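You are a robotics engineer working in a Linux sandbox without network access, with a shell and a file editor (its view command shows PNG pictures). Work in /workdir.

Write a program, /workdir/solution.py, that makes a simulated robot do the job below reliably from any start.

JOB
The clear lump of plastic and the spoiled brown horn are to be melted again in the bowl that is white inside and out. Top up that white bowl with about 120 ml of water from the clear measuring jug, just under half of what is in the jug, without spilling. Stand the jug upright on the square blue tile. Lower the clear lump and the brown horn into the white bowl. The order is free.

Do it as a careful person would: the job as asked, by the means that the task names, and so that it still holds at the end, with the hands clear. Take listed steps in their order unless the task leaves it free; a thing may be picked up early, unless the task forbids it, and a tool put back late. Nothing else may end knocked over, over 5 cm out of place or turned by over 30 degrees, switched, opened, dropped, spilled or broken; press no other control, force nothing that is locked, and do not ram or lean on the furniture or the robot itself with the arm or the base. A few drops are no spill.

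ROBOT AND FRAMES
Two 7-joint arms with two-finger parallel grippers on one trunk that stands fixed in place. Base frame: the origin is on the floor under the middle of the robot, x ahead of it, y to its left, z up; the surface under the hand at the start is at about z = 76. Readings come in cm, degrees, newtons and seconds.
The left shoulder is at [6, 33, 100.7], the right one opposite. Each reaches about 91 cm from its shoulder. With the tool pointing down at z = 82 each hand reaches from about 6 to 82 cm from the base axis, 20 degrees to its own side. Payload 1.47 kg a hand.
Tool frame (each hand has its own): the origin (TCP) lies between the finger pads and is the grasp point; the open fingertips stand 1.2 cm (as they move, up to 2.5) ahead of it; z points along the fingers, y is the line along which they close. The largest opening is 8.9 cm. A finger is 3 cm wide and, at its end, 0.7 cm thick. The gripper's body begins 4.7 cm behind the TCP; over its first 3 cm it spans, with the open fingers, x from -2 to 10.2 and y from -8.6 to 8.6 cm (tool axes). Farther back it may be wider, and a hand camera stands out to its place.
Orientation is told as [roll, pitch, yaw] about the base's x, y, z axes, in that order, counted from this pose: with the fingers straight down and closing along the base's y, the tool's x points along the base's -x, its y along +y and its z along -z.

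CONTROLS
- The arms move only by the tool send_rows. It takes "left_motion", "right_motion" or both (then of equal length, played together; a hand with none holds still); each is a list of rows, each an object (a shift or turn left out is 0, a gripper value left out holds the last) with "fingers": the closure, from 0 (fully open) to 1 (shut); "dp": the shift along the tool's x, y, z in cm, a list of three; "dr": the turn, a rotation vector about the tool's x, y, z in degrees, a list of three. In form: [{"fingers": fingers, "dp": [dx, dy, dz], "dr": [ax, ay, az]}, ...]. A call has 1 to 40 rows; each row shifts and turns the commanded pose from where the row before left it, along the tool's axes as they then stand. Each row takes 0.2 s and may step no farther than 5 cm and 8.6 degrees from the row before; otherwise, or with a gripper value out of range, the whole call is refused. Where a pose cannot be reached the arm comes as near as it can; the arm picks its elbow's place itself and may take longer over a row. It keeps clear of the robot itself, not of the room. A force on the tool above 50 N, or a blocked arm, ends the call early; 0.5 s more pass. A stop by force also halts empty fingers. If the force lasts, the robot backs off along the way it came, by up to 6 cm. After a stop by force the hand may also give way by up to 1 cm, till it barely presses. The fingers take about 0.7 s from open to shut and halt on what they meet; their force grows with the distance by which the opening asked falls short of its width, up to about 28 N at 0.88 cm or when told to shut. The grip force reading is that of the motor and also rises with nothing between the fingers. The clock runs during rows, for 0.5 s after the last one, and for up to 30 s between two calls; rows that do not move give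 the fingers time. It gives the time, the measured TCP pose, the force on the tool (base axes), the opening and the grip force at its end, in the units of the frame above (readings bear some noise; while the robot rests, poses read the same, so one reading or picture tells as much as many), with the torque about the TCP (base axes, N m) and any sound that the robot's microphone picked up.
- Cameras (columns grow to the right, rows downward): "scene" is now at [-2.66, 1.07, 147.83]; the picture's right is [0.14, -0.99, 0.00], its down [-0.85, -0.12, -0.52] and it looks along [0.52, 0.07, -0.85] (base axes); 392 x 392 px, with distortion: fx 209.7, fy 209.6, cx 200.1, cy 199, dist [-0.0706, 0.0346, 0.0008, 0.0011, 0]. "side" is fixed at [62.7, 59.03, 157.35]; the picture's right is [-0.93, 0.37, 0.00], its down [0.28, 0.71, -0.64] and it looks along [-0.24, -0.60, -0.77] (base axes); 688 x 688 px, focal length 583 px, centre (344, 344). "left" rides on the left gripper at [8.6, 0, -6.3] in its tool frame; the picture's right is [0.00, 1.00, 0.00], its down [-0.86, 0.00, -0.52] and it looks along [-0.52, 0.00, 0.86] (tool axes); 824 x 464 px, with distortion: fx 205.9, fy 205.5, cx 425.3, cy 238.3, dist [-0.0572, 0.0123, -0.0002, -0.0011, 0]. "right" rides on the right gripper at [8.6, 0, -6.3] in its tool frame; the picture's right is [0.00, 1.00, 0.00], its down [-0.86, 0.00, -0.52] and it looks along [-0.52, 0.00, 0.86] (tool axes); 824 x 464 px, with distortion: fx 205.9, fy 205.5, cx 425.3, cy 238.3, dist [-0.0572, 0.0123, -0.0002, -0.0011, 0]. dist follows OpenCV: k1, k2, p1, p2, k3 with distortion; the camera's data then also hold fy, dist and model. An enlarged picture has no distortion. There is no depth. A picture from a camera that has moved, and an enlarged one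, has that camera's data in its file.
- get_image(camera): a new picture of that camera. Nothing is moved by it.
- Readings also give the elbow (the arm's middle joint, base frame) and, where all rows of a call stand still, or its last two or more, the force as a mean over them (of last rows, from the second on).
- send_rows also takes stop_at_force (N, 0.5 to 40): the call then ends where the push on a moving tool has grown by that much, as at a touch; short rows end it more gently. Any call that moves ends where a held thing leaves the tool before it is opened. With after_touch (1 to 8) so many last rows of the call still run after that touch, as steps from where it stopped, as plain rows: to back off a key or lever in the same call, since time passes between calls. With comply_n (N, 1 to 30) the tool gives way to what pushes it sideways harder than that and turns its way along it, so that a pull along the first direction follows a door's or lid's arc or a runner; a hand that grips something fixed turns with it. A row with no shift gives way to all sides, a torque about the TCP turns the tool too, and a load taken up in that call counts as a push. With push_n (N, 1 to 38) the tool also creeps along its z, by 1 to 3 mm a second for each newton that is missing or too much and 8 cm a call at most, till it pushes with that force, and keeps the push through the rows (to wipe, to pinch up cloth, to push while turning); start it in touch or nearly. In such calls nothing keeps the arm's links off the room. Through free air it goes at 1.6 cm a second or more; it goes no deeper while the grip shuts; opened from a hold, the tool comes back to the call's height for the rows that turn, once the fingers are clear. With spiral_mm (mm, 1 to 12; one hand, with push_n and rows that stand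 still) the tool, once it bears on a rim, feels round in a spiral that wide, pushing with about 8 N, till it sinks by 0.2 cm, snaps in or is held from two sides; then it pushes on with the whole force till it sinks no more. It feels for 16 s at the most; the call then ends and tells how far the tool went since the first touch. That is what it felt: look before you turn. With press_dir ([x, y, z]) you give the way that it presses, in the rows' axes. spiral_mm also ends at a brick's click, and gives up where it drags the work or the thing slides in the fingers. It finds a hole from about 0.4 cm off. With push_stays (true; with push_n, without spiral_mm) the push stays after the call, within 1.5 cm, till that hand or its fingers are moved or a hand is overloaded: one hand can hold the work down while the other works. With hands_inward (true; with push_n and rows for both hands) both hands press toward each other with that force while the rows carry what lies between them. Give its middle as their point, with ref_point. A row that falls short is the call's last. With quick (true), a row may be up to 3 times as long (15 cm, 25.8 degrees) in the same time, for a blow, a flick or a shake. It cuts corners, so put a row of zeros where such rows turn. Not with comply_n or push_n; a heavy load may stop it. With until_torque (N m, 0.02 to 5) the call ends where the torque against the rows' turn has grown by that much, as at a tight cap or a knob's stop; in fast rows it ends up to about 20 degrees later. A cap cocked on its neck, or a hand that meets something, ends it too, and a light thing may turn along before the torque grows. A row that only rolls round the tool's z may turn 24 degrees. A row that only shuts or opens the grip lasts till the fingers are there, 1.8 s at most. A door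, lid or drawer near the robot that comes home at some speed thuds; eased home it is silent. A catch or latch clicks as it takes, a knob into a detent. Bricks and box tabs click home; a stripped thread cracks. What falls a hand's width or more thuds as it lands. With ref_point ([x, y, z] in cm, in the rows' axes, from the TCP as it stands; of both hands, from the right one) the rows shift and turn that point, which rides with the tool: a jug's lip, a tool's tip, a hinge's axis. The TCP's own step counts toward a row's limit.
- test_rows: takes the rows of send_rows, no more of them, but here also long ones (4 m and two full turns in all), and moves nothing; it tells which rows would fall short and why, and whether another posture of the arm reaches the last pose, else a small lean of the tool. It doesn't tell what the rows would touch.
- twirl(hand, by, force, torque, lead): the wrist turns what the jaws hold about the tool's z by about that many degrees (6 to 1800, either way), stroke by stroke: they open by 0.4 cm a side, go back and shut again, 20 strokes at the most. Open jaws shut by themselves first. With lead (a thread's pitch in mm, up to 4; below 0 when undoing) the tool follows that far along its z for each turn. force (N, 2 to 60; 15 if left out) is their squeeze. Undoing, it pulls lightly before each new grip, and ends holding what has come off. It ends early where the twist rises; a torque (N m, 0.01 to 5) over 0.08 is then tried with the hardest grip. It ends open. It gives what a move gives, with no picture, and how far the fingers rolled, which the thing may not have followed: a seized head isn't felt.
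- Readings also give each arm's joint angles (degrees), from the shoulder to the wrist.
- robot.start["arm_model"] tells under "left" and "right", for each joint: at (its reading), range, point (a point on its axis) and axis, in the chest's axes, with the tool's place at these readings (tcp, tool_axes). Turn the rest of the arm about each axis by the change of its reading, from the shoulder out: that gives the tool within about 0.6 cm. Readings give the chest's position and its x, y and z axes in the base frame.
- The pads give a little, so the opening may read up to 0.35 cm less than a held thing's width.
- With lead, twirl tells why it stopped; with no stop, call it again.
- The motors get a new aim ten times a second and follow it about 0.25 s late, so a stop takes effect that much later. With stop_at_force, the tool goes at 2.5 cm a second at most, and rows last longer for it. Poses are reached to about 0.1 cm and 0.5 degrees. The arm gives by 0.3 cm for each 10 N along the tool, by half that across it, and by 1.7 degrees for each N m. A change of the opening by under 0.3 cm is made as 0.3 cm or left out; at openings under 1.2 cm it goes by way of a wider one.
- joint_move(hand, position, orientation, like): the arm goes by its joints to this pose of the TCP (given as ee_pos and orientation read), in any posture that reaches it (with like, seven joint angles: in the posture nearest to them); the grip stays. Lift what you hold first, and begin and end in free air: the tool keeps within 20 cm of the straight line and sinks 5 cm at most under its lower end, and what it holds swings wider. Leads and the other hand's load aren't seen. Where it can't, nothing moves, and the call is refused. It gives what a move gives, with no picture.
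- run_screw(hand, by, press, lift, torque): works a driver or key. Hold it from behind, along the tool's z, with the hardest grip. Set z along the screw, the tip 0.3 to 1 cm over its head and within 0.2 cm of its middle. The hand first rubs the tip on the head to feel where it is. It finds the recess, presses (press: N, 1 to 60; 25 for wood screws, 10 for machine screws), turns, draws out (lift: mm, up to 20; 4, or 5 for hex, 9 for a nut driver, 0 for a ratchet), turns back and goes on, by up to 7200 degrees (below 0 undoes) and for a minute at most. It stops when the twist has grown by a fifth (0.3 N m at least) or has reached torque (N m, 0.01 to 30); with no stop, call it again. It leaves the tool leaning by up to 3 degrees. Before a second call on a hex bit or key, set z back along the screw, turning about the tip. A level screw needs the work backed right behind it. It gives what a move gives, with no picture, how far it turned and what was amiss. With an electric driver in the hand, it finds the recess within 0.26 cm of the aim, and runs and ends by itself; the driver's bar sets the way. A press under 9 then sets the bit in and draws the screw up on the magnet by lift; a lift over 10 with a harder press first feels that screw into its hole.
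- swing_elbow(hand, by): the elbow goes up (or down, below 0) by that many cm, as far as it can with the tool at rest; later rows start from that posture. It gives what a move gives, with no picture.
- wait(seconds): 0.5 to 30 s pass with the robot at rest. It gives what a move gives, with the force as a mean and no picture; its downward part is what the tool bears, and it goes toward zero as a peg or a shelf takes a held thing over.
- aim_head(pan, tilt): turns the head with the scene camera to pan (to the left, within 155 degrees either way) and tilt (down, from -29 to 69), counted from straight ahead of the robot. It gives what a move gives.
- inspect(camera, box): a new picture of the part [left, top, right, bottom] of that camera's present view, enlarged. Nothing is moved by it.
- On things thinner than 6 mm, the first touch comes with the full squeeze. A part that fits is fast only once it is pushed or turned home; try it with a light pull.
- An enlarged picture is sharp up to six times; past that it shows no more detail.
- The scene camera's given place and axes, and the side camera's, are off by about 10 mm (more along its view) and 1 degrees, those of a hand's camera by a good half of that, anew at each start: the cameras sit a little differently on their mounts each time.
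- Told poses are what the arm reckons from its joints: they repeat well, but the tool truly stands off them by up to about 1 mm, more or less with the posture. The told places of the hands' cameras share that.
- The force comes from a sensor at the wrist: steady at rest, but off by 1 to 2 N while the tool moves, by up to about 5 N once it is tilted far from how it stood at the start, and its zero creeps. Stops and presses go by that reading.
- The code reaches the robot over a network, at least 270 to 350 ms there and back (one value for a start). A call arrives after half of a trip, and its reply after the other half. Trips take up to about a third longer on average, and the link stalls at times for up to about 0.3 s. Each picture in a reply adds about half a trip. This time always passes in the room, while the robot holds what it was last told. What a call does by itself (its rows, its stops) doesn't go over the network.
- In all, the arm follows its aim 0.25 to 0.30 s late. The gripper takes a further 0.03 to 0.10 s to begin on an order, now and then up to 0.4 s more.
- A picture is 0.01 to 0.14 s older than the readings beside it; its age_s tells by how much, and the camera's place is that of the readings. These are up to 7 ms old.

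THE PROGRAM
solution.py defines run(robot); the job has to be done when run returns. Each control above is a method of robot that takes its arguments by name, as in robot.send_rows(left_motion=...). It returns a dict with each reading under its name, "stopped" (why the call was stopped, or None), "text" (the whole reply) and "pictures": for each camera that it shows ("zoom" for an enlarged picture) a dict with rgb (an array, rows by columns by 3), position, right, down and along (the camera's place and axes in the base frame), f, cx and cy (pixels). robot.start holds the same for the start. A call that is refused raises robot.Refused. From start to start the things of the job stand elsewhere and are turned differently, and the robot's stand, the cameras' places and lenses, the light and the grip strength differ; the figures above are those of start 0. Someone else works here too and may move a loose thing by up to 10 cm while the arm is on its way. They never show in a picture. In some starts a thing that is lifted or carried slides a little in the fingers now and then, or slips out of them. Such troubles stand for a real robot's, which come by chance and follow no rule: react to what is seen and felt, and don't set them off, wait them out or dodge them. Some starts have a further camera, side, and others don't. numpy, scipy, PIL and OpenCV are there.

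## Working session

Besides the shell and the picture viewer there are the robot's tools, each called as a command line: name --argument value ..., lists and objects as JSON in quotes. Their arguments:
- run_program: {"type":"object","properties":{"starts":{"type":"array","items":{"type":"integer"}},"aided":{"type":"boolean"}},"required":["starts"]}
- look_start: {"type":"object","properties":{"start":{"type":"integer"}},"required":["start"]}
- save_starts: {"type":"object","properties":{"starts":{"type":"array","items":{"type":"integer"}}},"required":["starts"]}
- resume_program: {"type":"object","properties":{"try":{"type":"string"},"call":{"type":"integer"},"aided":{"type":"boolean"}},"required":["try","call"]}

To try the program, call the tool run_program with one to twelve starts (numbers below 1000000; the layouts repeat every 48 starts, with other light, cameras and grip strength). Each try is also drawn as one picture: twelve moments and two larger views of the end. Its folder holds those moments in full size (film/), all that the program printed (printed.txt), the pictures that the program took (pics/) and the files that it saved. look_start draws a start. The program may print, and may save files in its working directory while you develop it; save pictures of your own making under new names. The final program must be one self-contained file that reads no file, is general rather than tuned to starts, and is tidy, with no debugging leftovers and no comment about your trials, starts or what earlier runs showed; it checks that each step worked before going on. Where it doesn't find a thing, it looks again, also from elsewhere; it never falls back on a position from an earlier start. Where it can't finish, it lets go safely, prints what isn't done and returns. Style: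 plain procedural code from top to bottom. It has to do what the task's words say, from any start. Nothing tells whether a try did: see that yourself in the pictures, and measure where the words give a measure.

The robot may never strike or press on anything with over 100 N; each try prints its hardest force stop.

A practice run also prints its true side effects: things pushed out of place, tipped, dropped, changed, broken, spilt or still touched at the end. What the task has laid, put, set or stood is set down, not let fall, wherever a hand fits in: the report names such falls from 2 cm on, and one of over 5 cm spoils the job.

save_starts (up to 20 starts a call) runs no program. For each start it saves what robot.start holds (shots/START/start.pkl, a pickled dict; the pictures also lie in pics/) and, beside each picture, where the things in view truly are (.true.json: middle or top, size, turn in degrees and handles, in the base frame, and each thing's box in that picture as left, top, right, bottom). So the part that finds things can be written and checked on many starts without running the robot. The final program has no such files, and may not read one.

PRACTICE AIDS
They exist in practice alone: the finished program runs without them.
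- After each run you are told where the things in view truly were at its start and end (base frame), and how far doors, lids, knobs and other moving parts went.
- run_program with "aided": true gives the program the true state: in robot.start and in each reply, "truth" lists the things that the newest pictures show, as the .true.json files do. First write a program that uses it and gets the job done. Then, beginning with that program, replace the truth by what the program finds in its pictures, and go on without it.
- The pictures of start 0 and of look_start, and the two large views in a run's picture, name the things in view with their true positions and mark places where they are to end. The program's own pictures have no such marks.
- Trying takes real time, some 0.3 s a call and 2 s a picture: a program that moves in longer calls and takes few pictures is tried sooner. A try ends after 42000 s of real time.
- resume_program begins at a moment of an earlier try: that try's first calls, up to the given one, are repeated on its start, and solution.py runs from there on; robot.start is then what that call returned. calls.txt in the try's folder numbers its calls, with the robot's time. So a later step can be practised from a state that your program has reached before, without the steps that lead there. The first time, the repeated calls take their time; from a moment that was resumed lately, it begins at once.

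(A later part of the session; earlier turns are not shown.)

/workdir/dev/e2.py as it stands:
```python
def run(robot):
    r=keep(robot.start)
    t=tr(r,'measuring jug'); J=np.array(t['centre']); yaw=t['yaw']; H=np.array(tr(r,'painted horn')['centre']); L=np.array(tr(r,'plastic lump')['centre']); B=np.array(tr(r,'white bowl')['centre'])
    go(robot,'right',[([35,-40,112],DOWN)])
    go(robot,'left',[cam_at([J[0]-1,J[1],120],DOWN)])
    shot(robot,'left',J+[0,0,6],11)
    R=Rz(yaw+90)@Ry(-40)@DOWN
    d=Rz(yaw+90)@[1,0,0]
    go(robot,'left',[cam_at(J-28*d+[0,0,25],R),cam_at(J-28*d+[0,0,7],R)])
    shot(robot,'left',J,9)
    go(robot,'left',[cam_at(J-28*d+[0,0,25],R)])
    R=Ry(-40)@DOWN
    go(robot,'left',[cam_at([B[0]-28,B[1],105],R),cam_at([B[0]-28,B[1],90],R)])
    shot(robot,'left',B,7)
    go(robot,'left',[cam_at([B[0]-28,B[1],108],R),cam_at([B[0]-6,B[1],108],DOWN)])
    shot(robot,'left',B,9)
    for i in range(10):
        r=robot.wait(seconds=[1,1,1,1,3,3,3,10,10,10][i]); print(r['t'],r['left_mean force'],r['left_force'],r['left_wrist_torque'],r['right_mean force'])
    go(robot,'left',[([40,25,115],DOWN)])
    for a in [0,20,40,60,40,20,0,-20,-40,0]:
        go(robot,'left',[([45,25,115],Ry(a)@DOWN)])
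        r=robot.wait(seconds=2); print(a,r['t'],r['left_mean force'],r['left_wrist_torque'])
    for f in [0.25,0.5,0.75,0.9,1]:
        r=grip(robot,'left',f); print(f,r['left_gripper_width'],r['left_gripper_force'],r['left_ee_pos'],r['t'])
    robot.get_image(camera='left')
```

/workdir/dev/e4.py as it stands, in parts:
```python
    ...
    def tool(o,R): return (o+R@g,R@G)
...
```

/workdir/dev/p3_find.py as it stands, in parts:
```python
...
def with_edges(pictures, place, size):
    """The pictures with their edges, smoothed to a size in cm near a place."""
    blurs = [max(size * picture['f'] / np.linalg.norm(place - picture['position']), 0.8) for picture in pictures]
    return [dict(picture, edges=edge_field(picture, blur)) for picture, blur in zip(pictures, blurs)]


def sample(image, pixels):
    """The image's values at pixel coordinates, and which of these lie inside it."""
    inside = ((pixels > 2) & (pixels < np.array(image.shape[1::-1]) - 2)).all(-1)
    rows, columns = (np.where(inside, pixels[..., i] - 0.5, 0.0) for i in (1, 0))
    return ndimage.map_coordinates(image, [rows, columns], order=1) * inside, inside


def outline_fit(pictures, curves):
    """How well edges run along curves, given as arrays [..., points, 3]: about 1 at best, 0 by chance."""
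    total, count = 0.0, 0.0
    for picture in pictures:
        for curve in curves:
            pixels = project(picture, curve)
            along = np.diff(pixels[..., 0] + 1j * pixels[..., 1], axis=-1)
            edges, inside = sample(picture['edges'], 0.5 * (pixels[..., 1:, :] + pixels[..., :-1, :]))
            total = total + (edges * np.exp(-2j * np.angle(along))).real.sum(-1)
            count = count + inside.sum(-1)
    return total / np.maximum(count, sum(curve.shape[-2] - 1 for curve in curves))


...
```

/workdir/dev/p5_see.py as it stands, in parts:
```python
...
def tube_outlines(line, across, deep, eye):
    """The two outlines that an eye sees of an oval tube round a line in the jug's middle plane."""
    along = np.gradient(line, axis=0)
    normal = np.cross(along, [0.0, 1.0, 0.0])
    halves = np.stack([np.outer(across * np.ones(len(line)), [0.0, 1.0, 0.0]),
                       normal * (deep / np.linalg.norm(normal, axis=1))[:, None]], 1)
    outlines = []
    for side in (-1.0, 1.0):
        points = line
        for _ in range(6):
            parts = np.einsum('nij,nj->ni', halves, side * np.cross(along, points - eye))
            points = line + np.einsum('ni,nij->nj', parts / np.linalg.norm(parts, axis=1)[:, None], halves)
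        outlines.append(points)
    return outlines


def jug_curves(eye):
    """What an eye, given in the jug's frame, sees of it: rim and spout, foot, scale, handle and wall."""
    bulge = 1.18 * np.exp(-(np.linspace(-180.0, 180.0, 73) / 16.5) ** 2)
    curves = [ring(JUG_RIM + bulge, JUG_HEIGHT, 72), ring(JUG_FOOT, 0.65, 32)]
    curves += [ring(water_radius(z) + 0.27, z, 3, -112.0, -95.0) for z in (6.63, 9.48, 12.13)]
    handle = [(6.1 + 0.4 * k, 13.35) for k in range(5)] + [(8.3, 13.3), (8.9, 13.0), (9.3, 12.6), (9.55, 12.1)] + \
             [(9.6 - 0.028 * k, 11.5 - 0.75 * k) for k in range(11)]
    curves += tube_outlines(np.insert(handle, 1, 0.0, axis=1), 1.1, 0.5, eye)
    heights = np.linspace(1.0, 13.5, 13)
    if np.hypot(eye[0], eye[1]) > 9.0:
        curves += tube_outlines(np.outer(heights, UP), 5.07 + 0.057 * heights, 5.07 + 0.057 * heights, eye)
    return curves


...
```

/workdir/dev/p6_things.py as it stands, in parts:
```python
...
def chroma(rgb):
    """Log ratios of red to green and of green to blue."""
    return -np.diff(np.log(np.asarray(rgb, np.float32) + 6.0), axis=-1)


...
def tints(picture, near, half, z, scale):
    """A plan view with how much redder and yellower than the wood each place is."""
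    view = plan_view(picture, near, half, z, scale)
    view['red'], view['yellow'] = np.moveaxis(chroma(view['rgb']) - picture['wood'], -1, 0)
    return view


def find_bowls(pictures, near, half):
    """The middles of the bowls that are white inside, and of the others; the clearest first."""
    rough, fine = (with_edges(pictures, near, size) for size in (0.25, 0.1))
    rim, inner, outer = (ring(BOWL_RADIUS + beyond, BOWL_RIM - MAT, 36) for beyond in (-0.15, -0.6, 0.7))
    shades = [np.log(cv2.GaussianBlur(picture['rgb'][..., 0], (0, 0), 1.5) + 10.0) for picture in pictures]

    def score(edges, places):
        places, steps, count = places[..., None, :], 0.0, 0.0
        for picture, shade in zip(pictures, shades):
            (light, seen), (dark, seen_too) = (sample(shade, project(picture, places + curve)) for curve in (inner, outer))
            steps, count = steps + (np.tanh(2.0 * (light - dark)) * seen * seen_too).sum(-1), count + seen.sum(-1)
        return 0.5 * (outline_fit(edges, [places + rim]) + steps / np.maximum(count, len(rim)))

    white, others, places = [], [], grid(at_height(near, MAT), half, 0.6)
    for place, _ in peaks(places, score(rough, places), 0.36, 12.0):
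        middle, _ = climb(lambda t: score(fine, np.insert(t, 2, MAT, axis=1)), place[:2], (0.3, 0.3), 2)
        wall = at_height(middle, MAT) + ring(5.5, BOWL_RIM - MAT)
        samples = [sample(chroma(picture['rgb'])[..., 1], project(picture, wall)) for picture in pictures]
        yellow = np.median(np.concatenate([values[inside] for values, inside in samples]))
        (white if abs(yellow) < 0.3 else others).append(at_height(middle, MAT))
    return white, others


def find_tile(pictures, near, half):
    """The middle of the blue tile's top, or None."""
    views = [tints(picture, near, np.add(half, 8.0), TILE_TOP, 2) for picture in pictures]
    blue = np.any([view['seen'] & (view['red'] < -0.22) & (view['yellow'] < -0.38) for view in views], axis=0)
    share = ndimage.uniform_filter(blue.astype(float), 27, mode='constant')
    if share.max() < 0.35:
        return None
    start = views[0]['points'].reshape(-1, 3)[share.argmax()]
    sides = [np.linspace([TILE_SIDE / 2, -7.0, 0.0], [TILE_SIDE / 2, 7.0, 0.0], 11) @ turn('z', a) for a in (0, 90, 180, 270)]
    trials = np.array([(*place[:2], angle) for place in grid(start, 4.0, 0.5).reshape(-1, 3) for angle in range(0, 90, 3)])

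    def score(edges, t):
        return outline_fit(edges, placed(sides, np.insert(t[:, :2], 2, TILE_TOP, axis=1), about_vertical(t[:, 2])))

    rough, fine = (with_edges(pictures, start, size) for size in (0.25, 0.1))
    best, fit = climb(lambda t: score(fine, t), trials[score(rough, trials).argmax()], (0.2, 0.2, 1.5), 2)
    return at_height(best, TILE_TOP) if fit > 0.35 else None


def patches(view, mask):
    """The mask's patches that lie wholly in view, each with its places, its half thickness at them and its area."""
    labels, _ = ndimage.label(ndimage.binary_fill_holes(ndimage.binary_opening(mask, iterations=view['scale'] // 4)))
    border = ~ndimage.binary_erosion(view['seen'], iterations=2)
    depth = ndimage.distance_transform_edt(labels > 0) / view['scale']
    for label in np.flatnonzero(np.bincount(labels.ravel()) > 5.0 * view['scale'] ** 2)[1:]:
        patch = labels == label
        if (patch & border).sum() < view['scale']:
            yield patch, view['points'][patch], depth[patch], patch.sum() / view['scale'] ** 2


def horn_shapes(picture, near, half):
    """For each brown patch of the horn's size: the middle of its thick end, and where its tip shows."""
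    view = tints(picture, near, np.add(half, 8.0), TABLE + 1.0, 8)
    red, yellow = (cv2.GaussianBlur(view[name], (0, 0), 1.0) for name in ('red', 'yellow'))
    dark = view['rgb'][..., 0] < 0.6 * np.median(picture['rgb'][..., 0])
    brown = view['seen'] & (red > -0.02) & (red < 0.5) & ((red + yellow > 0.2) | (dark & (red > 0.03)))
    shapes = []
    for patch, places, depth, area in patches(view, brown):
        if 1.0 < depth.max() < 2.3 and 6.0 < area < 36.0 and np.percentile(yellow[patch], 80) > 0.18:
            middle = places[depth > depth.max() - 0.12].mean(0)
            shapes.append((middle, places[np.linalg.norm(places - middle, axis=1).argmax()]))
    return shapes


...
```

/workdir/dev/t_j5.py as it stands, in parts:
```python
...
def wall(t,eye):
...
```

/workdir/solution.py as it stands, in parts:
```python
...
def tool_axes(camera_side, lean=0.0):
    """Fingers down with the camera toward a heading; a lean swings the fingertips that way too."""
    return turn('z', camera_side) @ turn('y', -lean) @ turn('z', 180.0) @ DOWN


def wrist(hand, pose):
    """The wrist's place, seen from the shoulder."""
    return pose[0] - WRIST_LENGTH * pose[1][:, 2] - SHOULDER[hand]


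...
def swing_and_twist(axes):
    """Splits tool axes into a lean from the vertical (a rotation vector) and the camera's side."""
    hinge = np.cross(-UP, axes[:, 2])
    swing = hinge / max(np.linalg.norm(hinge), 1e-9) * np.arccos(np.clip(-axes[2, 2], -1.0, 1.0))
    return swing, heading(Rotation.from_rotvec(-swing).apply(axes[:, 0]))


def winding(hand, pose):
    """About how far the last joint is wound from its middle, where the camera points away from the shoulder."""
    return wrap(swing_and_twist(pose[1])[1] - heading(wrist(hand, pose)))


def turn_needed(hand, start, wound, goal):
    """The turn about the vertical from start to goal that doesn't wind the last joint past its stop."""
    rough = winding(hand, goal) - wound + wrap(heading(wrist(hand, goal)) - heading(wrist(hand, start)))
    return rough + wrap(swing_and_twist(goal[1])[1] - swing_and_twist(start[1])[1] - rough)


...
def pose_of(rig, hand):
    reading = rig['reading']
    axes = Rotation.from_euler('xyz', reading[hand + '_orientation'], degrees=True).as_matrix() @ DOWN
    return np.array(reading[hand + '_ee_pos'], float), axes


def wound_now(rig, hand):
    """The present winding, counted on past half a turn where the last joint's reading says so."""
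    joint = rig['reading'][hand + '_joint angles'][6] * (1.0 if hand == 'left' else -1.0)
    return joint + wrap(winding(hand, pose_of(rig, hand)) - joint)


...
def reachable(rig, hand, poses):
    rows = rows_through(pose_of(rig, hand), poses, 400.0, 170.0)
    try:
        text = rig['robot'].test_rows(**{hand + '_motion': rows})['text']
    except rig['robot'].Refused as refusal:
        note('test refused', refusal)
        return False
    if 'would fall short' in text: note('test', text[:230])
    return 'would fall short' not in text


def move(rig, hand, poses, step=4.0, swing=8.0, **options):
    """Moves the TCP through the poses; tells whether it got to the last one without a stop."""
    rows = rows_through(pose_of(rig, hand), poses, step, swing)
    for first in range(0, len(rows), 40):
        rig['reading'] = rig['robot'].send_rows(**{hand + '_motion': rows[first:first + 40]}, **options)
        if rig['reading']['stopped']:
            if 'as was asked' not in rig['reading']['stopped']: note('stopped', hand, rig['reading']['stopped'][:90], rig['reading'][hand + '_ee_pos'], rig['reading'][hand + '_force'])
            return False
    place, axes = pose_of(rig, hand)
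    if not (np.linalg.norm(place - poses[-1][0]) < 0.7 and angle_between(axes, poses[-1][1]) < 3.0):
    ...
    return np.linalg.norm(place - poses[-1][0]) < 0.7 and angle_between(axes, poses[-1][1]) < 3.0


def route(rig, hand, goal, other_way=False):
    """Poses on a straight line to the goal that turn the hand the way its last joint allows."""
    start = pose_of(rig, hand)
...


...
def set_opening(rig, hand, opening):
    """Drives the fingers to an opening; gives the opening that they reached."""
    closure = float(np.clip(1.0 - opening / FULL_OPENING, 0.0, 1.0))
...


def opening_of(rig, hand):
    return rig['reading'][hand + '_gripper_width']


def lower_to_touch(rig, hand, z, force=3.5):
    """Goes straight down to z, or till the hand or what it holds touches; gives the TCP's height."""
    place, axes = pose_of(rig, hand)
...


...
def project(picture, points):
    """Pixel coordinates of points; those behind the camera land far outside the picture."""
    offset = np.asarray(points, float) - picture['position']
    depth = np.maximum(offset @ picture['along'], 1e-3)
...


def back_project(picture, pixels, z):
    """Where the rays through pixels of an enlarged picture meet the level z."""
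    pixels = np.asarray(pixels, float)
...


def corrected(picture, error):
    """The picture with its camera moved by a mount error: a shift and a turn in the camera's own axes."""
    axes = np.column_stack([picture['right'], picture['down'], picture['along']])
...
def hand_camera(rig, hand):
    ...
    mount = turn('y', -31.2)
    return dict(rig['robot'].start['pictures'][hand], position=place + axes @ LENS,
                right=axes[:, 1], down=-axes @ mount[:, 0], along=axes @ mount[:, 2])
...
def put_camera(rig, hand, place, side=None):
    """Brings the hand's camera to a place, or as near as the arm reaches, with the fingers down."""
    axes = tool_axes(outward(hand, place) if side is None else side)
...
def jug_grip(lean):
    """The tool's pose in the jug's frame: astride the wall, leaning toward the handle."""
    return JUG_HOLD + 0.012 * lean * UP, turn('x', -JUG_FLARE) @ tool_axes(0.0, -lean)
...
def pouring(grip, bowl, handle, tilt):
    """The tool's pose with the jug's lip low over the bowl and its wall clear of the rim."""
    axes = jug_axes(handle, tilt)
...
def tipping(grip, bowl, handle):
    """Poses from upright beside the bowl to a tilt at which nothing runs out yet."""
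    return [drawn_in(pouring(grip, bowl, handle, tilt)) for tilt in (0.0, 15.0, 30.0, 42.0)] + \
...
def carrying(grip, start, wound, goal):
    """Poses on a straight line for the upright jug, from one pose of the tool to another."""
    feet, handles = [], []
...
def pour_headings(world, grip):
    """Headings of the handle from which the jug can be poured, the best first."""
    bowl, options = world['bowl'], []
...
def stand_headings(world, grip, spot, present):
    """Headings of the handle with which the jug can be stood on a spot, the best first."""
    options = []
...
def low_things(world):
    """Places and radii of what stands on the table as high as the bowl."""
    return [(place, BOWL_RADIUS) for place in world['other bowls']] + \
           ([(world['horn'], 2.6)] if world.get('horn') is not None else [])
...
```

```bash
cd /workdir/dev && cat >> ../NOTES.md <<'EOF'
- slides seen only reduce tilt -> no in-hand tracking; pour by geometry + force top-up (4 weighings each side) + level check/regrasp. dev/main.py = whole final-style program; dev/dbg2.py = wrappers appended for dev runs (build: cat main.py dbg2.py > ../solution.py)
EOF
cat > main.py <<'EOF'
"""Lower the lump and the horn into the white bowl, top it up from the jug, and stand the jug on the tile.

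Lengths are in cm, angles in degrees, volumes in ml; places are in the robot's base frame. A pose is a pair of
a place and axes. "rig" holds the robot and what is known about it, "world" what has been seen and done.
"""
import itertools

import cv2
import numpy as np
from scipy import ndimage
from scipy.optimize import least_squares
from scipy.spatial.transform import Rotation

# The robot
SHOULDER = {'left': np.array([6.0, 33.0, 100.7]), 'right': np.array([6.0, -33.0, 100.7])}
PARKED = {'left': np.array([48.0, 45.0, 110.0]), 'right': np.array([30.0, -58.0, 112.0])}
WRIST_LENGTH = 24.7                      # from the wrist to the TCP
WRIST_REACH = 69.0                       # from the shoulder to the wrist, with a margin
FULL_OPENING = 8.9
FINGERTIP = 2.4                          # how far the fingertips may stand ahead of the TCP
LENS = np.array([8.6, 0.0, -6.3])        # the hand camera in the tool frame
DOWN = np.diag([-1.0, 1.0, -1.0])        # the tool's axes at orientation [0, 0, 0]
UP = np.array([0.0, 0.0, 1.0])

# The table and the things on it
TABLE = 76.0
MAT = TABLE + 0.3
WORKPLACE = (np.array([55.0, 5.0, TABLE]), (38.0, 52.0))     # middle and half sizes of what is searched
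WOOD = np.array([0.2, 0.3])                                  # the top's chroma in a balanced picture
BOWL_RADIUS, BOWL_RIM, BOWL_FLOOR = 7.55, MAT + 6.1, MAT + 0.8
TILE_SIDE, TILE_TOP = 15.0, TABLE + 0.7
HORN_HEIGHT = 6.4
JUG_HEIGHT, JUG_FOOT, JUG_RIM, JUG_FLOOR, JUG_FLARE = 14.5, 5.03, 5.87, 0.4, 3.4
JUG_LIP = np.array([-7.05, 0.0, JUG_HEIGHT])                 # jug frame: origin under its axis, x toward the handle
JUG_HOLD = np.array([0.0, 5.65, 12.6])                       # on the wall opposite the scale
JUG_KEEPS = np.array([(52.0, 76.0), (97.0, 72.0), (124.0, 70.0), (137.0, 69.0), (178.0, 66.0), (240.0, 62.0)])  # ml, tilt

# The job
POUR_ML = 120.0
ML_PER_NEWTON, ML_PER_DEGREE = 102.0, 14.0
DRY_TILTS = (50.0, 52.0, 54.0, 56.0)     # tilts of the jug at which nothing runs out
CARRY = BOWL_RIM + 3.0                   # height of the carried jug's foot
CLEAR = TABLE + 21.0                     # height of the TCP at which the hand passes over everything
JUG_OPENING, PINCH_OPENING = 4.2, 6.0
PINCHED = {'lump': (0.15, 3.0), 'horn': (2.0, 4.2)}          # openings at which these are well held
STEPS = {'lump': 'lower the clear lump into the white bowl', 'horn': 'lower the brown horn into the white bowl',
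         'water': 'top up the white bowl with 120 ml', 'jug': 'stand the jug on the blue tile'}


class Trouble(Exception):
    """A step can't be done as things stand."""


def require(condition, complaint):
    if not condition:
        raise Trouble(complaint)


# ---------------------------------------------------------------- geometry

def turn(axis, angle):
    """The rotation matrix about 'x', 'y' or 'z'; an array of angles gives an array of them."""
    return Rotation.from_rotvec(np.multiply.outer(angle, np.eye(3)['xyz'.index(axis)]), degrees=True).as_matrix()


def wrap(angle):
    return (angle + 180.0) % 360.0 - 180.0


def heading(vector):
    return np.degrees(np.arctan2(vector[1], vector[0]))


def toward(angle):
    return np.array([np.cos(np.radians(angle)), np.sin(np.radians(angle)), 0.0])


def at_height(place, z):
    return np.array([place[0], place[1], z])


def apart(a, b):
    return float(np.hypot(a[0] - b[0], a[1] - b[1]))


def ring(radius, z, count=36, start=0.0, end=360.0):
    angles = np.radians(np.linspace(start, end, count + 1))
    return np.column_stack([radius * np.cos(angles), radius * np.sin(angles), np.full(count + 1, z)])


def grid(middle, half, step):
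    """Level places round a middle, as an array [along x, along y, 3]."""
    half = np.broadcast_to(half, 2)
    xs, ys = (middle[i] + step * np.arange(-round(half[i] / step), round(half[i] / step) + 1) for i in (0, 1))
    return np.stack([*np.meshgrid(xs, ys, indexing='ij'), np.full((len(xs), len(ys)), middle[2])], -1)


def tool_axes(camera_side, lean=0.0):
    """Fingers down with the camera toward a heading; a lean swings the fingertips that way too."""
    return turn('z', camera_side) @ turn('y', -lean) @ turn('z', 180.0) @ DOWN


def wrist(hand, pose):
    """The wrist's place, seen from the shoulder."""
    return pose[0] - WRIST_LENGTH * pose[1][:, 2] - SHOULDER[hand]


def stretch(hand, poses):
    return max(np.linalg.norm(wrist(hand, pose)) for pose in poses)


def drawn_in(hand, pose):
    """The pose, moved toward the shoulder as far as the arm needs."""
    place, axes = pose
    while stretch(hand, [(place, axes)]) > WRIST_REACH - 1.0:
        place = place - 0.5 * toward(heading(wrist(hand, (place, axes))))
    return place, axes


def outward(hand, place):
    return heading(place - SHOULDER[hand])


def swing_and_twist(axes):
    """Splits tool axes into a lean from the vertical (a rotation vector) and the camera's side."""
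    hinge = np.cross(-UP, axes[:, 2])
    swing = hinge / max(np.linalg.norm(hinge), 1e-9) * np.arccos(np.clip(-axes[2, 2], -1.0, 1.0))
    return swing, heading(Rotation.from_rotvec(-swing).apply(axes[:, 0]))


def winding(hand, pose):
    """About how far the last joint is wound from its middle, where the camera points away from the shoulder."""
    return wrap(swing_and_twist(pose[1])[1] - heading(wrist(hand, pose)))


def turn_needed(hand, start, wound, goal):
    """The turn about the vertical from start to goal that doesn't wind the last joint past its stop."""
    rough = winding(hand, goal) - wound + wrap(heading(wrist(hand, goal)) - heading(wrist(hand, start)))
    return rough + wrap(swing_and_twist(goal[1])[1] - swing_and_twist(start[1])[1] - rough)


# ---------------------------------------------------------------- motion

def pose_of(rig, hand):
    reading = rig['reading']
    axes = Rotation.from_euler('xyz', reading[hand + '_orientation'], degrees=True).as_matrix() @ DOWN
    return np.array(reading[hand + '_ee_pos'], float), axes


def opening_of(rig, hand):
    return rig['reading'][hand + '_gripper_width']


def wound_now(rig, hand):
    """The present winding, counted on past half a turn where the last joint's reading says so."""
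    joint = rig['reading'][hand + '_joint angles'][6] * (1.0 if hand == 'left' else -1.0)
    return joint + wrap(winding(hand, pose_of(rig, hand)) - joint)


def rows_through(start, poses, step, swing):
    place, axes = start
    rows = []
    for goal, goal_axes in poses:
        spin = Rotation.from_matrix(axes.T @ goal_axes).as_rotvec(degrees=True)
        count = int(np.ceil(max(np.linalg.norm(goal - place) / step, np.linalg.norm(spin) / swing, 1e-6)))
        for _ in range(count):
            rows.append({'dp': (axes.T @ (goal - place) / count).tolist(), 'dr': (spin / count).tolist()})
            axes = axes @ Rotation.from_rotvec(spin / count, degrees=True).as_matrix()
        place = goal
    return rows


def reachable(rig, hand, poses):
    rows = rows_through(pose_of(rig, hand), poses, 400.0, 170.0)
    try:
        return 'would fall short' not in rig['robot'].test_rows(**{hand + '_motion': rows})['text']
    except rig['robot'].Refused:
        return False


def move(rig, hand, poses, step=4.0, swing=8.0, **options):
    """Moves the TCP through the poses; tells whether it got to the last one without a stop."""
    rows = rows_through(pose_of(rig, hand), poses, step, swing)
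    for first in range(0, len(rows), 40):
        rig['reading'] = rig['robot'].send_rows(**{hand + '_motion': rows[first:first + 40]}, **options)
        if rig['reading']['stopped']:
            return False
    place, axes = pose_of(rig, hand)
    off = np.degrees(Rotation.from_matrix(axes.T @ poses[-1][1]).magnitude())
    return np.linalg.norm(place - poses[-1][0]) < 0.7 and off < 3.0


def route(rig, hand, goal, other_way=False, count=1):
    """Poses on a straight line to the goal that turn the hand the way its last joint allows."""
    start = pose_of(rig, hand)
    total = turn_needed(hand, start, wound_now(rig, hand), goal)
    if other_way:
        total -= np.copysign(360.0, winding(hand, goal))
    swing, side = swing_and_twist(start[1])
    goal_swing = swing_and_twist(goal[1])[0]
    return [(start[0] + part * (goal[0] - start[0]),
             Rotation.from_rotvec(swing + part * (goal_swing - swing)).as_matrix() @ tool_axes(side + part * total))
            for part in np.linspace(0.0, 1.0, max(int(abs(total) / 60.0) + 1, count) + 1)[1:]]


def go_over(rig, hand, goals):
    """Brings the hand above the first of the poses that it can come down to; gives that pose's index, or None."""
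    for index, goal in enumerate(goals):
        above = drawn_in(hand, (at_height(goal[0], max(CLEAR, goal[0][2] + 9.0)), goal[1]))
        for other_way in (False, True) if abs(winding(hand, goal)) > 150.0 else (False,):
            way = route(rig, hand, above, other_way)
            if reachable(rig, hand, way + [(goal[0] + 9.0 * UP, goal[1]), goal]):
                return index if move(rig, hand, way) else None
    return None


def shift_height(rig, hand, z, step=4.0, **options):
    place, axes = pose_of(rig, hand)
    return move(rig, hand, [(at_height(place, z), axes)], step, **options)


def rise(rig, hand):
    """Takes the hand straight up out of its work, and on to where it is clear of everything."""
    place, axes = pose_of(rig, hand)
    if place[2] < CLEAR - 0.5:
        lifted = (at_height(place, min(place[2] + 9.0, CLEAR)), axes)
        move(rig, hand, [lifted, drawn_in(hand, (at_height(place, CLEAR), axes))], 2.5)


def lower_to_touch(rig, hand, z, force=3.5):
    """Goes straight down to z, or till the hand or what it holds touches; gives the TCP's height."""
    shift_height(rig, hand, z, 0.4, stop_at_force=force)
    return pose_of(rig, hand)[0][2]


def park(rig, hand):
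    if np.linalg.norm(pose_of(rig, hand)[0] - PARKED[hand]) > 1.0:
        rise(rig, hand)
        side = outward(hand, PARKED[hand]) + np.clip(wound_now(rig, hand), -120.0, 120.0)
        move(rig, hand, route(rig, hand, (PARKED[hand], tool_axes(side))))


def set_opening(rig, hand, opening):
    """Drives the fingers to an opening; gives the opening that they reached."""
    closure = float(np.clip(1.0 - opening / FULL_OPENING, 0.0, 1.0))
    rig['reading'] = rig['robot'].send_rows(**{hand + '_motion': [{'fingers': closure}]})
    return opening_of(rig, hand)


def rest(rig, seconds):
    rig['reading'] = rig['robot'].wait(seconds=seconds)


# ---------------------------------------------------------------- cameras

def project(picture, points):
    """Pixel coordinates of points; those behind the camera land far outside the picture."""
    offset = np.asarray(points, float) - picture['position']
    depth = np.maximum(offset @ picture['along'], 1e-3)
    x, y = offset @ picture['right'] / depth, offset @ picture['down'] / depth
    if 'dist' in picture:
        k1, k2 = picture['dist'][:2]
        r2 = np.minimum(x * x + y * y, 6.0)
        x, y = x * (1 + k1 * r2 + k2 * r2 * r2), y * (1 + k1 * r2 + k2 * r2 * r2)
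    return np.stack([picture['cx'] + picture['f'] * x, picture['cy'] + picture['f'] * y], -1)


def back_project(picture, pixels, z):
    """Where the rays through pixels of an enlarged picture meet the level z."""
    rays = (picture['along'] + (pixels[..., :1] - picture['cx']) / picture['f'] * picture['right']
            + (pixels[..., 1:] - picture['cy']) / picture['f'] * picture['down'])
    return picture['position'] + rays * ((z - picture['position'][2]) / rays[..., 2])[..., None]


def remounted(picture, error):
    """The picture with its camera moved by a mount error: a shift and a turn in the camera's own axes."""
    axes = np.column_stack([picture['right'], picture['down'], picture['along']])
    right, down, along = (axes @ Rotation.from_rotvec(error[3:], degrees=True).as_matrix()).T
    return dict(picture, position=picture['position'] + axes @ error[:3], right=right, down=down, along=along)


def calibrated(rig, hand, picture):
    """The picture without its camera's mount error and colour cast."""
    rgb = np.clip(picture['rgb'] * rig['gain'][hand] + 0.5, 0, 255).astype(np.uint8)
    return dict(remounted(picture, rig['mount'][hand]), rgb=rgb, hand=hand)


def look(rig, hand, middle, radius):
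    """An enlarged picture of the level disc or oval round a point, from where the hand is."""
    place, axes = pose_of(rig, hand)
    pitched = axes @ turn('y', -31.2)
    camera = dict(rig['robot'].start['pictures'][hand], position=place + axes @ LENS,
                  right=pitched[:, 1], down=-pitched[:, 0], along=pitched[:, 2])
    outline = project(camera, middle + ring(1.0, 0.0) * [*np.broadcast_to(radius, 2), 0.0])
    size = np.array(camera['rgb'].shape[1::-1])
    low = np.clip(outline.min(0), 0, size - 40)
    high = np.clip(outline.max(0), low + 40, size)
    reply = rig['robot'].inspect(camera=hand, box=[int(value) for value in (*low, *high)])
    return calibrated(rig, hand, reply['pictures']['zoom'])


def put_camera(rig, hand, place, side=None):
    """Brings the hand's camera to a place, or as near as the arm reaches, with the fingers down."""
    axes = tool_axes(outward(hand, place) if side is None else side)
    rise(rig, hand)
    move(rig, hand, route(rig, hand, drawn_in(hand, (place - axes @ LENS, axes))))


def survey(rig, shift=(0.0, 0.0)):
    """Pictures of the whole workplace from four places, which can be shifted for a fresh look."""
    stations = [('right', (30.0, -25.0, 120.0), 160.0, [((40.0, -22.0), (24.0, 34.0))]),
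                ('right', (55.0, -25.0, 118.0), 20.0, [((44.0, -18.0), (26.0, 32.0))]),
                ('left', (28.0, 17.0, 120.0), 190.0, [((38.0, 25.0), (22.0, 36.0)), ((68.0, 10.0), (24.0, 34.0))]),
                ('left', (62.0, 15.0, 118.0), 0.0, [((54.0, 12.0), (36.0, 44.0))])]
    pictures = []
    for hand, place, side, ovals in stations:
        if hand == 'left':
            park(rig, 'right')
        elif pose_of(rig, 'left')[0][1] < 8.0:
            park(rig, 'left')
        put_camera(rig, hand, np.add(place, (*shift, 0.0)), side)
        pictures += [look(rig, hand, at_height(middle, TABLE), radii) for middle, radii in ovals]
    return pictures


def plan_view(picture, middle, half, z, scale):
    """The picture redrawn as a map of the level z, with scale pixels to the cm."""
    points = grid(at_height(middle, z), half, 1.0 / scale)
    pixels = (project(picture, points) - 0.5).astype(np.float32)
    shrink = picture['f'] / np.linalg.norm(at_height(middle, z) - picture['position']) / scale
    smooth = cv2.GaussianBlur(picture['rgb'], (0, 0), max(0.4 * shrink, 0.5))
    rgb = cv2.remap(smooth, pixels[..., 0], pixels[..., 1], cv2.INTER_LINEAR, borderMode=cv2.BORDER_REPLICATE)
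    seen = ((pixels > 1) & (pixels < np.array(smooth.shape[1::-1]) - 2)).all(-1)
    return {'rgb': rgb, 'seen': seen, 'points': points, 'scale': scale}


def chroma(rgb):
    """Log ratios of red to green and of green to blue."""
    return -np.diff(np.log(np.asarray(rgb, np.float32) + 6.0), axis=-1)


def matched_spots(first, second):
    """Places on the table's level at which two pictures show the same detail, with the detail's true height."""
    scale, patch, leeway = 8, 22, 32
    views = [plan_view(picture, *WORKPLACE, TABLE, scale) for picture in (first, second)]
    greys = [cv2.cvtColor(view['rgb'], cv2.COLOR_RGB2GRAY).astype(np.float32) for view in views]
    greys = [cv2.GaussianBlur(grey, (0, 0), 1.0) / (cv2.GaussianBlur(grey, (0, 0), 14.0) + 10.0) for grey in greys]
    both = ndimage.minimum_filter(views[0]['seen'] & views[1]['seen'], 2 * patch + 1, mode='constant')
    spots = []
    for row, column in itertools.product(*(range(patch + leeway, size - patch - leeway, 20) for size in both.shape)):
        if not both[row, column]:
            continue
        near, far = (np.s_[row - r:row + r + 1, column - r:column + r + 1] for r in (patch, patch + leeway))
        fit = cv2.matchTemplate(greys[1][far], greys[0][near], cv2.TM_CCOEFF_NORMED)
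        i, j = np.unravel_index(fit.argmax(), fit.shape)
        rivals = fit.copy()
        rivals[max(i - 4, 0):i + 5, max(j - 4, 0):j + 5] = 0.0
        if fit[i, j] < 0.75 or rivals.max() > fit[i, j] - 0.03 or not 0 < min(i, j) <= max(i, j) < 2 * leeway:
            continue
        di, dj = (0.5 * (a - c) / min(a - 2 * b + c, -1e-6) for a, b, c in (fit[i - 1:i + 2, j], fit[i, j - 1:j + 2]))
        red, green, _ = np.median(views[0]['rgb'][near], (0, 1))
        place = views[0]['points'][row, column]
        spots.append((place, place + np.array([i + di - leeway, j + dj - leeway, 0.0]) / scale,
                      MAT if green > 1.3 * red else TABLE))
    return spots


def mount_errors(pictures):
    """How the hands' cameras sit off their mounts, from pictures that must agree on the table's details."""
    links = []
    for one, other in itertools.combinations(pictures, 2):
        spots = matched_spots(one, other) if apart(one['position'], other['position']) > 1.0 else []
        if spots:
            here, there, level = (np.array(part) for part in zip(*spots))
            links.append(([(one, project(one, here)), (other, project(other, there))], level))

    def misfit(errors):
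        mounts = dict(zip(('left', 'right'), errors.reshape(2, 6)))
        gaps = [np.subtract(*(back_project(remounted(picture, mounts[picture['hand']]), pixels, level)[:, :2]
                              for picture, pixels in pair)).ravel() for pair, level in links]
        return np.concatenate(gaps + [0.08 * errors])

    errors = np.zeros(12)
    for tolerance in (0.5, 0.15, 0.06):
        errors = least_squares(misfit, errors, loss='cauchy', f_scale=tolerance).x
    return dict(zip(('left', 'right'), errors.reshape(2, 6)))


def colour_gain(pictures):
    """Factors for red, green and blue that give the wooden top its usual colour."""
    rgb = np.concatenate([picture['rgb'][::4, ::4].reshape(-1, 3) for picture in pictures])
    colours = chroma(rgb[rgb[:, 0] > 70])
    wooden = colours[((colours > (0.05, 0.1)) & (colours < (0.5, 0.7))).all(1)]
    red, yellow = np.median(wooden, axis=0) - WOOD if len(wooden) else (0.0, 0.0)
    return np.exp([-red, 0.0, yellow])


# ---------------------------------------------------------------- fitting outlines to pictures

def with_edges(pictures, place, size):
    """The pictures with their edges, smoothed to a size in cm near a place.

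    An edge is a complex number: its direction doubled, its strength set against the edges round it.
    """
    results = []
    for picture in pictures:
        blur = max(size * picture['f'] / np.linalg.norm(place - picture['position']), 0.8)
        image = cv2.GaussianBlur(np.log(picture['rgb'].astype(np.float32) + 12.0), (0, 0), blur)
        field = ((cv2.Sobel(image, -1, 0, 1) - 1j * cv2.Sobel(image, -1, 1, 0)) ** 2).sum(-1)
        field = ndimage.gaussian_filter(field, blur)
        strength = np.abs(field)
        usual = cv2.GaussianBlur(strength, (0, 0), 4.0 * blur) + 0.5 * strength + 2.0 * np.median(strength) + 1e-9
        results.append(dict(picture, edges=field / usual))
    return results


def sample(image, pixels):
    """The image's values at pixel coordinates, and which of these lie inside it."""
    inside = ((pixels > 2) & (pixels < np.array(image.shape[1::-1]) - 2)).all(-1)
    rows, columns = (np.where(inside, pixels[..., i] - 0.5, 0.0) for i in (1, 0))
    return ndimage.map_coordinates(image, [rows, columns], order=1) * inside, inside


def outline_fit(pictures, curves):
    """How well edges run along curves, given as arrays [..., points, 3]: about 1 at best, 0 by chance."""
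    total, count = 0.0, 0.0
    for picture, curve in itertools.product(pictures, curves):
        pixels = project(picture, curve)
        along = np.diff(pixels[..., 0] + 1j * pixels[..., 1], axis=-1)
        edges, inside = sample(picture['edges'], 0.5 * (pixels[..., 1:, :] + pixels[..., :-1, :]))
        total = total + (edges * np.exp(-2j * np.angle(along))).real.sum(-1)
        count = count + inside.sum(-1)
    return total / np.maximum(count, sum(curve.shape[-2] - 1 for curve in curves))


def placed(curves, trials):
    """Curves of a thing's own frame, put at each trial's x, y, z and heading."""
    axes = turn('z', trials[..., 3])
    return [trials[..., None, :3] + curve @ np.swapaxes(axes, -1, -2) for curve in curves]


def climb(score, start, steps):
    """The numbers near the start with the best score, and that score; the score rates an array of trials."""
    moves = np.array(list(itertools.product(*[(0.0, -step, step) if step else (0.0,) for step in steps])))
    best = np.array(start, float)
    for size in (1.0, 0.5, 0.25):
        for _ in range(12):
            values = score(best + size * moves)
            best = best + size * moves[values.argmax()]
            if values.argmax() == 0:
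                break
    return best, values.max()


def peaks(places, scores, least, spacing):
    """The places with the best scores, none nearer to a better one than the spacing."""
    places, scores, found = places.reshape(-1, 3), scores.ravel().copy(), []
    while scores.max() > least and len(found) < 4:
        found.append(places[scores.argmax()])
        scores[np.linalg.norm(places - found[-1], axis=1) < spacing] = -np.inf
    return found


# ---------------------------------------------------------------- finding the bowls and the tile

def find_bowls(pictures, near, half):
    """The middles of the bowls that are white inside, and of the others; the clearest first."""
    rough, fine = (with_edges(pictures, near, size) for size in (0.25, 0.1))
    rim, inner, outer = (ring(BOWL_RADIUS + beyond, BOWL_RIM - MAT) for beyond in (-0.15, -0.6, 0.7))
    shades = [np.log(cv2.GaussianBlur(picture['rgb'][..., 0], (0, 0), 1.5) + 10.0) for picture in pictures]

    def score(edges, places):
        places, contrast, count = places[..., None, :], 0.0, 0.0
        for picture, shade in zip(pictures, shades):
            (light, seen), (dark, also) = (sample(shade, project(picture, places + curve)) for curve in (inner, outer))
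            contrast, count = contrast + (np.tanh(2.0 * (light - dark)) * seen * also).sum(-1), count + seen.sum(-1)
        return 0.5 * (outline_fit(edges, [places + rim]) + contrast / np.maximum(count, len(rim)))

    white, others, places = [], [], grid(at_height(near, MAT), half, 0.6)
    for place in peaks(places, score(rough, places), 0.36, 12.0):
        middle, _ = climb(lambda trials: score(fine, trials), place, (0.3, 0.3, 0.0))
        lining = [sample(chroma(picture['rgb'])[..., 1], project(picture, middle + ring(5.5, BOWL_RIM - MAT)))
                  for picture in pictures]
        yellow = np.median(np.concatenate([values[inside] for values, inside in lining]))
        (white if abs(yellow) < 0.3 else others).append(middle)
    return white, others


def tints(picture, near, half, z, scale):
    """A plan view with how much redder and yellower than the wood each place is."""
    view = plan_view(picture, near, half, z, scale)
    red, yellow = np.moveaxis(cv2.GaussianBlur(chroma(view['rgb']), (0, 0), 1.0) - WOOD, -1, 0)
    return dict(view, red=red, yellow=yellow)


def find_tile(pictures, near, half):
    """The middle of the blue tile's top, or None."""
    views = [tints(picture, near, np.add(half, 8.0), TILE_TOP, 2) for picture in pictures]
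    blue = np.any([view['seen'] & (view['red'] < -0.22) & (view['yellow'] < -0.36) for view in views], axis=0)
    share = ndimage.uniform_filter(blue.astype(float), 27, mode='constant')
    if share.max() < 0.3:
        return None
    start = views[0]['points'].reshape(-1, 3)[share.argmax()]
    side = np.linspace([TILE_SIDE / 2, -7.0, 0.0], [TILE_SIDE / 2, 7.0, 0.0], 11)
    sides = [side @ turn('z', angle) for angle in (0.0, 90.0, 180.0, 270.0)]
    trials = np.array([(*place, angle) for place in grid(start, 4.5, 0.5).reshape(-1, 3) for angle in range(0, 90, 3)])
    rough, fine = (with_edges(pictures, start, size) for size in (0.25, 0.1))
    best = trials[outline_fit(rough, placed(sides, trials)).argmax()]
    best, fit = climb(lambda near_by: outline_fit(fine, placed(sides, near_by)), best, (0.2, 0.2, 0.0, 1.5))
    return best[:3] if fit > 0.35 else None


# ---------------------------------------------------------------- finding the lump and the horn

def patches(view, mask):
    """The mask's patches that lie wholly in view, each with its places, its half thickness at them and its area."""
    labels, _ = ndimage.label(ndimage.binary_fill_holes(ndimage.binary_opening(mask, iterations=view['scale'] // 4)))
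    border = ~ndimage.binary_erosion(view['seen'], iterations=2)
    depth = ndimage.distance_transform_edt(labels > 0) / view['scale']
    for label, count in enumerate(np.bincount(labels.ravel())):
        if label and count > 5 * view['scale'] ** 2:
            patch = labels == label
            if (patch & border).sum() < view['scale']:
                yield patch, view['points'][patch], depth[patch], count / view['scale'] ** 2


def horn_shapes(picture, near, half):
    """For each brown patch of the horn's size: the middle of its thick end, and where its tip shows."""
    view = tints(picture, near, np.add(half, 8.0), TABLE + 1.0, 8)
    red, yellow = view['red'], view['yellow']
    dark = view['rgb'][..., 0] < 0.6 * np.median(picture['rgb'][..., 0])
    brown = view['seen'] & (red > -0.02) & (red < 0.5) & ((red + yellow > 0.2) | (dark & (red > 0.03)))
    shapes = []
    for patch, places, depth, area in patches(view, brown):
        if 1.0 < depth.max() < 2.3 and 6.0 < area < 36.0 and np.percentile(yellow[patch], 80) > 0.18:
            middle = places[depth > depth.max() - 0.12].mean(0)
            shapes.append((middle, places[np.linalg.norm(places - middle, axis=1).argmax()]))
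    return shapes


def lump_shapes(picture, near, half):
    """For each patch of the lump's size that dulls the colour under it: its middle and one of its ends."""
    view = plan_view(picture, near, np.add(half, 8.0), TABLE + 0.6, 4)
    rgb = cv2.GaussianBlur(view['rgb'], (0, 0), 1.0)
    ground = cv2.medianBlur(rgb, 61)
    usual = chroma(ground)
    colourful = (usual ** 2).sum(-1)
    pale = 1.0 - (chroma(rgb) * usual).sum(-1) / np.maximum(colourful, 0.01)
    lit = (rgb.sum(-1) > 0.7 * ground.sum(-1)) & (ground.max(-1) > 0.25 * np.median(picture['rgb'][..., 0]) + 20.0)
    shapes = []
    for patch, places, depth, area in patches(view, view['seen'] & (pale > 0.16) & lit & (colourful > 0.04)):
        middle = places.mean(0)
        spread, directions = np.linalg.eigh(np.cov((places - middle).T))
        if 0.9 < depth.max() < 2.8 and 10.0 < area < 48.0 and spread[2] < 9.0 and np.percentile(pale[patch], 30) < 0.6:
            shapes.append((middle, middle + 4.5 * directions[:, 2]))
    return shapes


def shapes_of(world, name, pictures, near, half):
    """The shapes of the lump or the horn in the pictures, but for those where other things are known to be."""
    finder = lump_shapes if name == 'lump' else horn_shapes
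    taken = [(world['bowl'], BOWL_RADIUS), (world['jug'][0], JUG_RIM + 1.0)]
    if name == 'lump':
        taken += [(place, BOWL_RADIUS + 1.0) for place in world['other bowls'] + [world['tile']]]
    return [shape for picture in pictures for shape in finder(picture, near, half)
            if all(apart(shape[0], place) > radius for place, radius in taken)]


def likely_shapes(world, name, pictures):
    """One shape for each place in the workplace where the thing seems to be; those seen most often first."""
    shapes, likely = shapes_of(world, name, pictures, *WORKPLACE), []
    for shape in sorted(shapes, key=lambda one: -sum(apart(one[0], other[0]) < 2.5 for other in shapes)):
        if all(apart(shape[0], other[0]) > 4.0 for other in likely):
            likely.append(shape)
    return likely


def shape_near(rig, world, hand, name, place, radius):
    """The thing's shape nearest to a place in a new picture, or None."""
    picture = look(rig, hand, at_height(place, TABLE + 2.0), radius)
    return min(shapes_of(world, name, [picture], place, radius), key=lambda shape: apart(shape[0], place), default=None)


def locate(rig, world, name):
    """Finds the lump or the horn from right above it; searches the workplace if it isn't where it was."""
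    for shift in (None, (0.0, 0.0), (8.0, -8.0), (-4.0, 10.0)):
        if shift is None:
            guesses = [world[name]] if world[name] else []
        else:
            guesses = likely_shapes(world, name, survey(rig, shift))
        for shape in guesses[:3]:
            for _ in range(3):
                place = shape[0]
                put_camera(rig, 'left', at_height(place, TABLE + 32.0))
                shape = shape_near(rig, world, 'left', name, place, 18.0)
                if shape is None:
                    break
                if apart(shape[0], place) < 3.0:
                    world[name] = shape
                    return
    world[name] = None
    raise Trouble(f'the {name} is nowhere to be seen')


def seen_in_bowl(rig, world, name):
    """Whether the thing is in the white bowl: the horn shows brown there, the clear lump must show nowhere round it."""
    put_camera(rig, 'left', at_height(world['bowl'], TABLE + 32.0))
    picture = look(rig, 'left', at_height(world['bowl'], BOWL_RIM), 14.0)
    if name == 'lump':
        beside = [shape for shape in shapes_of(world, name, [picture], world['bowl'], 14.0)
                  if apart(shape[0], world['bowl']) < 14.0]
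        return not beside and set_opening(rig, 'left', 0.0) < PINCHED['lump'][0]
    view = tints(picture, world['bowl'], BOWL_RADIUS, BOWL_RIM, 4)
    inside = np.linalg.norm((view['points'] - world['bowl'])[..., :2], axis=-1) < BOWL_RADIUS - 0.8
    return (inside & (view['red'] > -0.04)).sum() / view['scale'] ** 2 > 2.0


# ---------------------------------------------------------------- finding the jug and reading its level

def water_radius(level):
    return 4.83 + 0.06 * level


def volume_at(level):
    return np.pi / 0.18 * (water_radius(level) ** 3 - water_radius(JUG_FLOOR) ** 3)


def tube_outlines(line, across, deep, eye):
    """The two outlines that an eye sees of an oval tube round a line in the jug's middle plane."""
    along = np.gradient(line, axis=0)
    normal = np.cross(along, [0.0, 1.0, 0.0])
    halves = np.stack([np.outer(across * np.ones(len(line)), [0.0, 1.0, 0.0]),
                       normal * (deep / np.linalg.norm(normal, axis=1))[:, None]], 1)
    outlines = []
    for side in (-1.0, 1.0):
        points = line
        for _ in range(6):
            parts = np.einsum('nij,nj->ni', halves, side * np.cross(along, points - eye))
            points = line + np.einsum('ni,nij->nj', parts / np.linalg.norm(parts, axis=1)[:, None], halves)
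        outlines.append(points)
    return outlines


def jug_curves(eye):
    """What an eye, given in the jug's frame, sees of it: rim and spout, foot, scale, handle and wall."""
    bulge = 1.18 * np.exp(-(np.linspace(-180.0, 180.0, 73) / 16.5) ** 2)
    curves = [ring(JUG_RIM + bulge, JUG_HEIGHT, 72), ring(JUG_FOOT, 0.65)]
    curves += [ring(water_radius(z) + 0.27, z, 3, -112.0, -95.0) for z in (6.63, 9.48, 12.13)]
    handle = ([(6.1 + 0.4 * k, 0.0, 13.35) for k in range(5)]
              + [(8.3, 0.0, 13.3), (8.9, 0.0, 13.0), (9.3, 0.0, 12.6), (9.55, 0.0, 12.1)]
              + [(9.6 - 0.028 * k, 0.0, 11.5 - 0.75 * k) for k in range(11)])
    curves += tube_outlines(np.array(handle), 1.1, 0.5, eye)
    if np.hypot(eye[0], eye[1]) > 9.0:
        heights = np.linspace(1.0, 13.5, 13)
        curves += tube_outlines(np.outer(heights, UP), 5.07 + 0.057 * heights, 5.07 + 0.057 * heights, eye)
    return curves


def jug_fit(pictures, trials):
    """How well the pictures show the standing jug at each of some trials (x, y, z, heading) close to the first."""
    foot, axes = trials[0, :3], turn('z', trials[0, 3])
    return np.mean([outline_fit([picture], placed(jug_curves((picture['position'] - foot) @ axes), trials))
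                    for picture in pictures], axis=0)


def spot_jug(pictures, near, half, step):
    """Roughly where the jug's foot is, going by its round outlines, or None."""
    rings = [ring(JUG_RIM, JUG_HEIGHT), ring(JUG_FOOT, 0.65), ring(water_radius(3.7), 3.7)]
    places = grid(near, half, step)
    scores = outline_fit(with_edges(pictures, near, 0.2), [places[..., None, :] + curve for curve in rings])
    return (peaks(places, scores, 0.25, 5.0) + [None])[0]


def fit_jug(pictures, foot, handles):
    """The standing jug's foot and the heading of its handle, from a rough foot and some headings; or None."""
    rough, fine = (with_edges(pictures, foot + 7.0 * UP, size) for size in (0.22, 0.08))
    best = max(([*foot, handle] for handle in handles), key=lambda trial: jug_fit(rough, np.array([trial]))[0])
    lift = 0.15 if len(pictures) > 1 else 0.0
    best, _ = climb(lambda trials: jug_fit(rough, trials), best, (0.2, 0.2, lift, 2.5))
    best, fit = climb(lambda trials: jug_fit(fine, trials), best, (0.1, 0.1, lift, 1.0))
    return (best[:3], best[3]) if fit > 0.36 else None


def read_water(pictures, jug, lowest, highest):
    """The volume in the jug, from the far edge of the water in slanting pictures; None if that isn't clear."""
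    levels, scores = np.arange(lowest, highest, 0.02), []
    for picture in with_edges(pictures, jug[0] + 3.0 * UP, 0.05):
        if apart(picture['position'], jug[0]) > 10.0:
            foot = climb(lambda trials: jug_fit([picture], trials), [*jug[0], jug[1]], (0.05, 0.05, 0.05, 0.0))[0][:3]
            away = heading(foot - picture['position'])
            edges = np.array([ring(water_radius(z), z, 40, away - 70.0, away + 70.0) for z in levels])
            scores.append(outline_fit([picture], [foot + edges]))
    if not scores:
        return None
    score = np.mean(scores, axis=0)
    best = score.argmax()
    return volume_at(levels[best]) if score[best] > 0.35 and 0 < best < len(levels) - 1 else None


def study_jug(rig, world):
    """Finds how the jug stands and how much it holds, from above and from either side; looks again if need be."""
    levels = (3.0, 5.0) if world['filled'] is None else (1.6, 4.6)
    jug = None
    for attempt, (sideways, beyond) in enumerate(((18.0, 6.0), (15.0, -10.0), (21.0, 0.0), (13.0, 12.0))):
        foot = world['jug'][0]
        out, pictures = outward('left', foot), []
        for side in (-sideways, 0.0, sideways):
            put_camera(rig, 'left', at_height(foot + side * toward(out + 90.0) + beyond * toward(out), TABLE + 37.0), out)
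            pictures.append(look(rig, 'left', foot + 9.0 * UP, 14.0))
        spot = spot_jug(pictures, foot, 11.0, 0.4)
        jug = None if spot is None else fit_jug(pictures, spot, range(0, 360, 5))
        if jug is None:
            spot = spot_jug(survey(rig, (4.0 * attempt, 0.0)), *WORKPLACE, 0.6)
            world['jug'] = world['jug'] if spot is None else (spot, 0.0)
            continue
        world['jug'], world['water'] = jug, read_water(pictures, jug, *levels)
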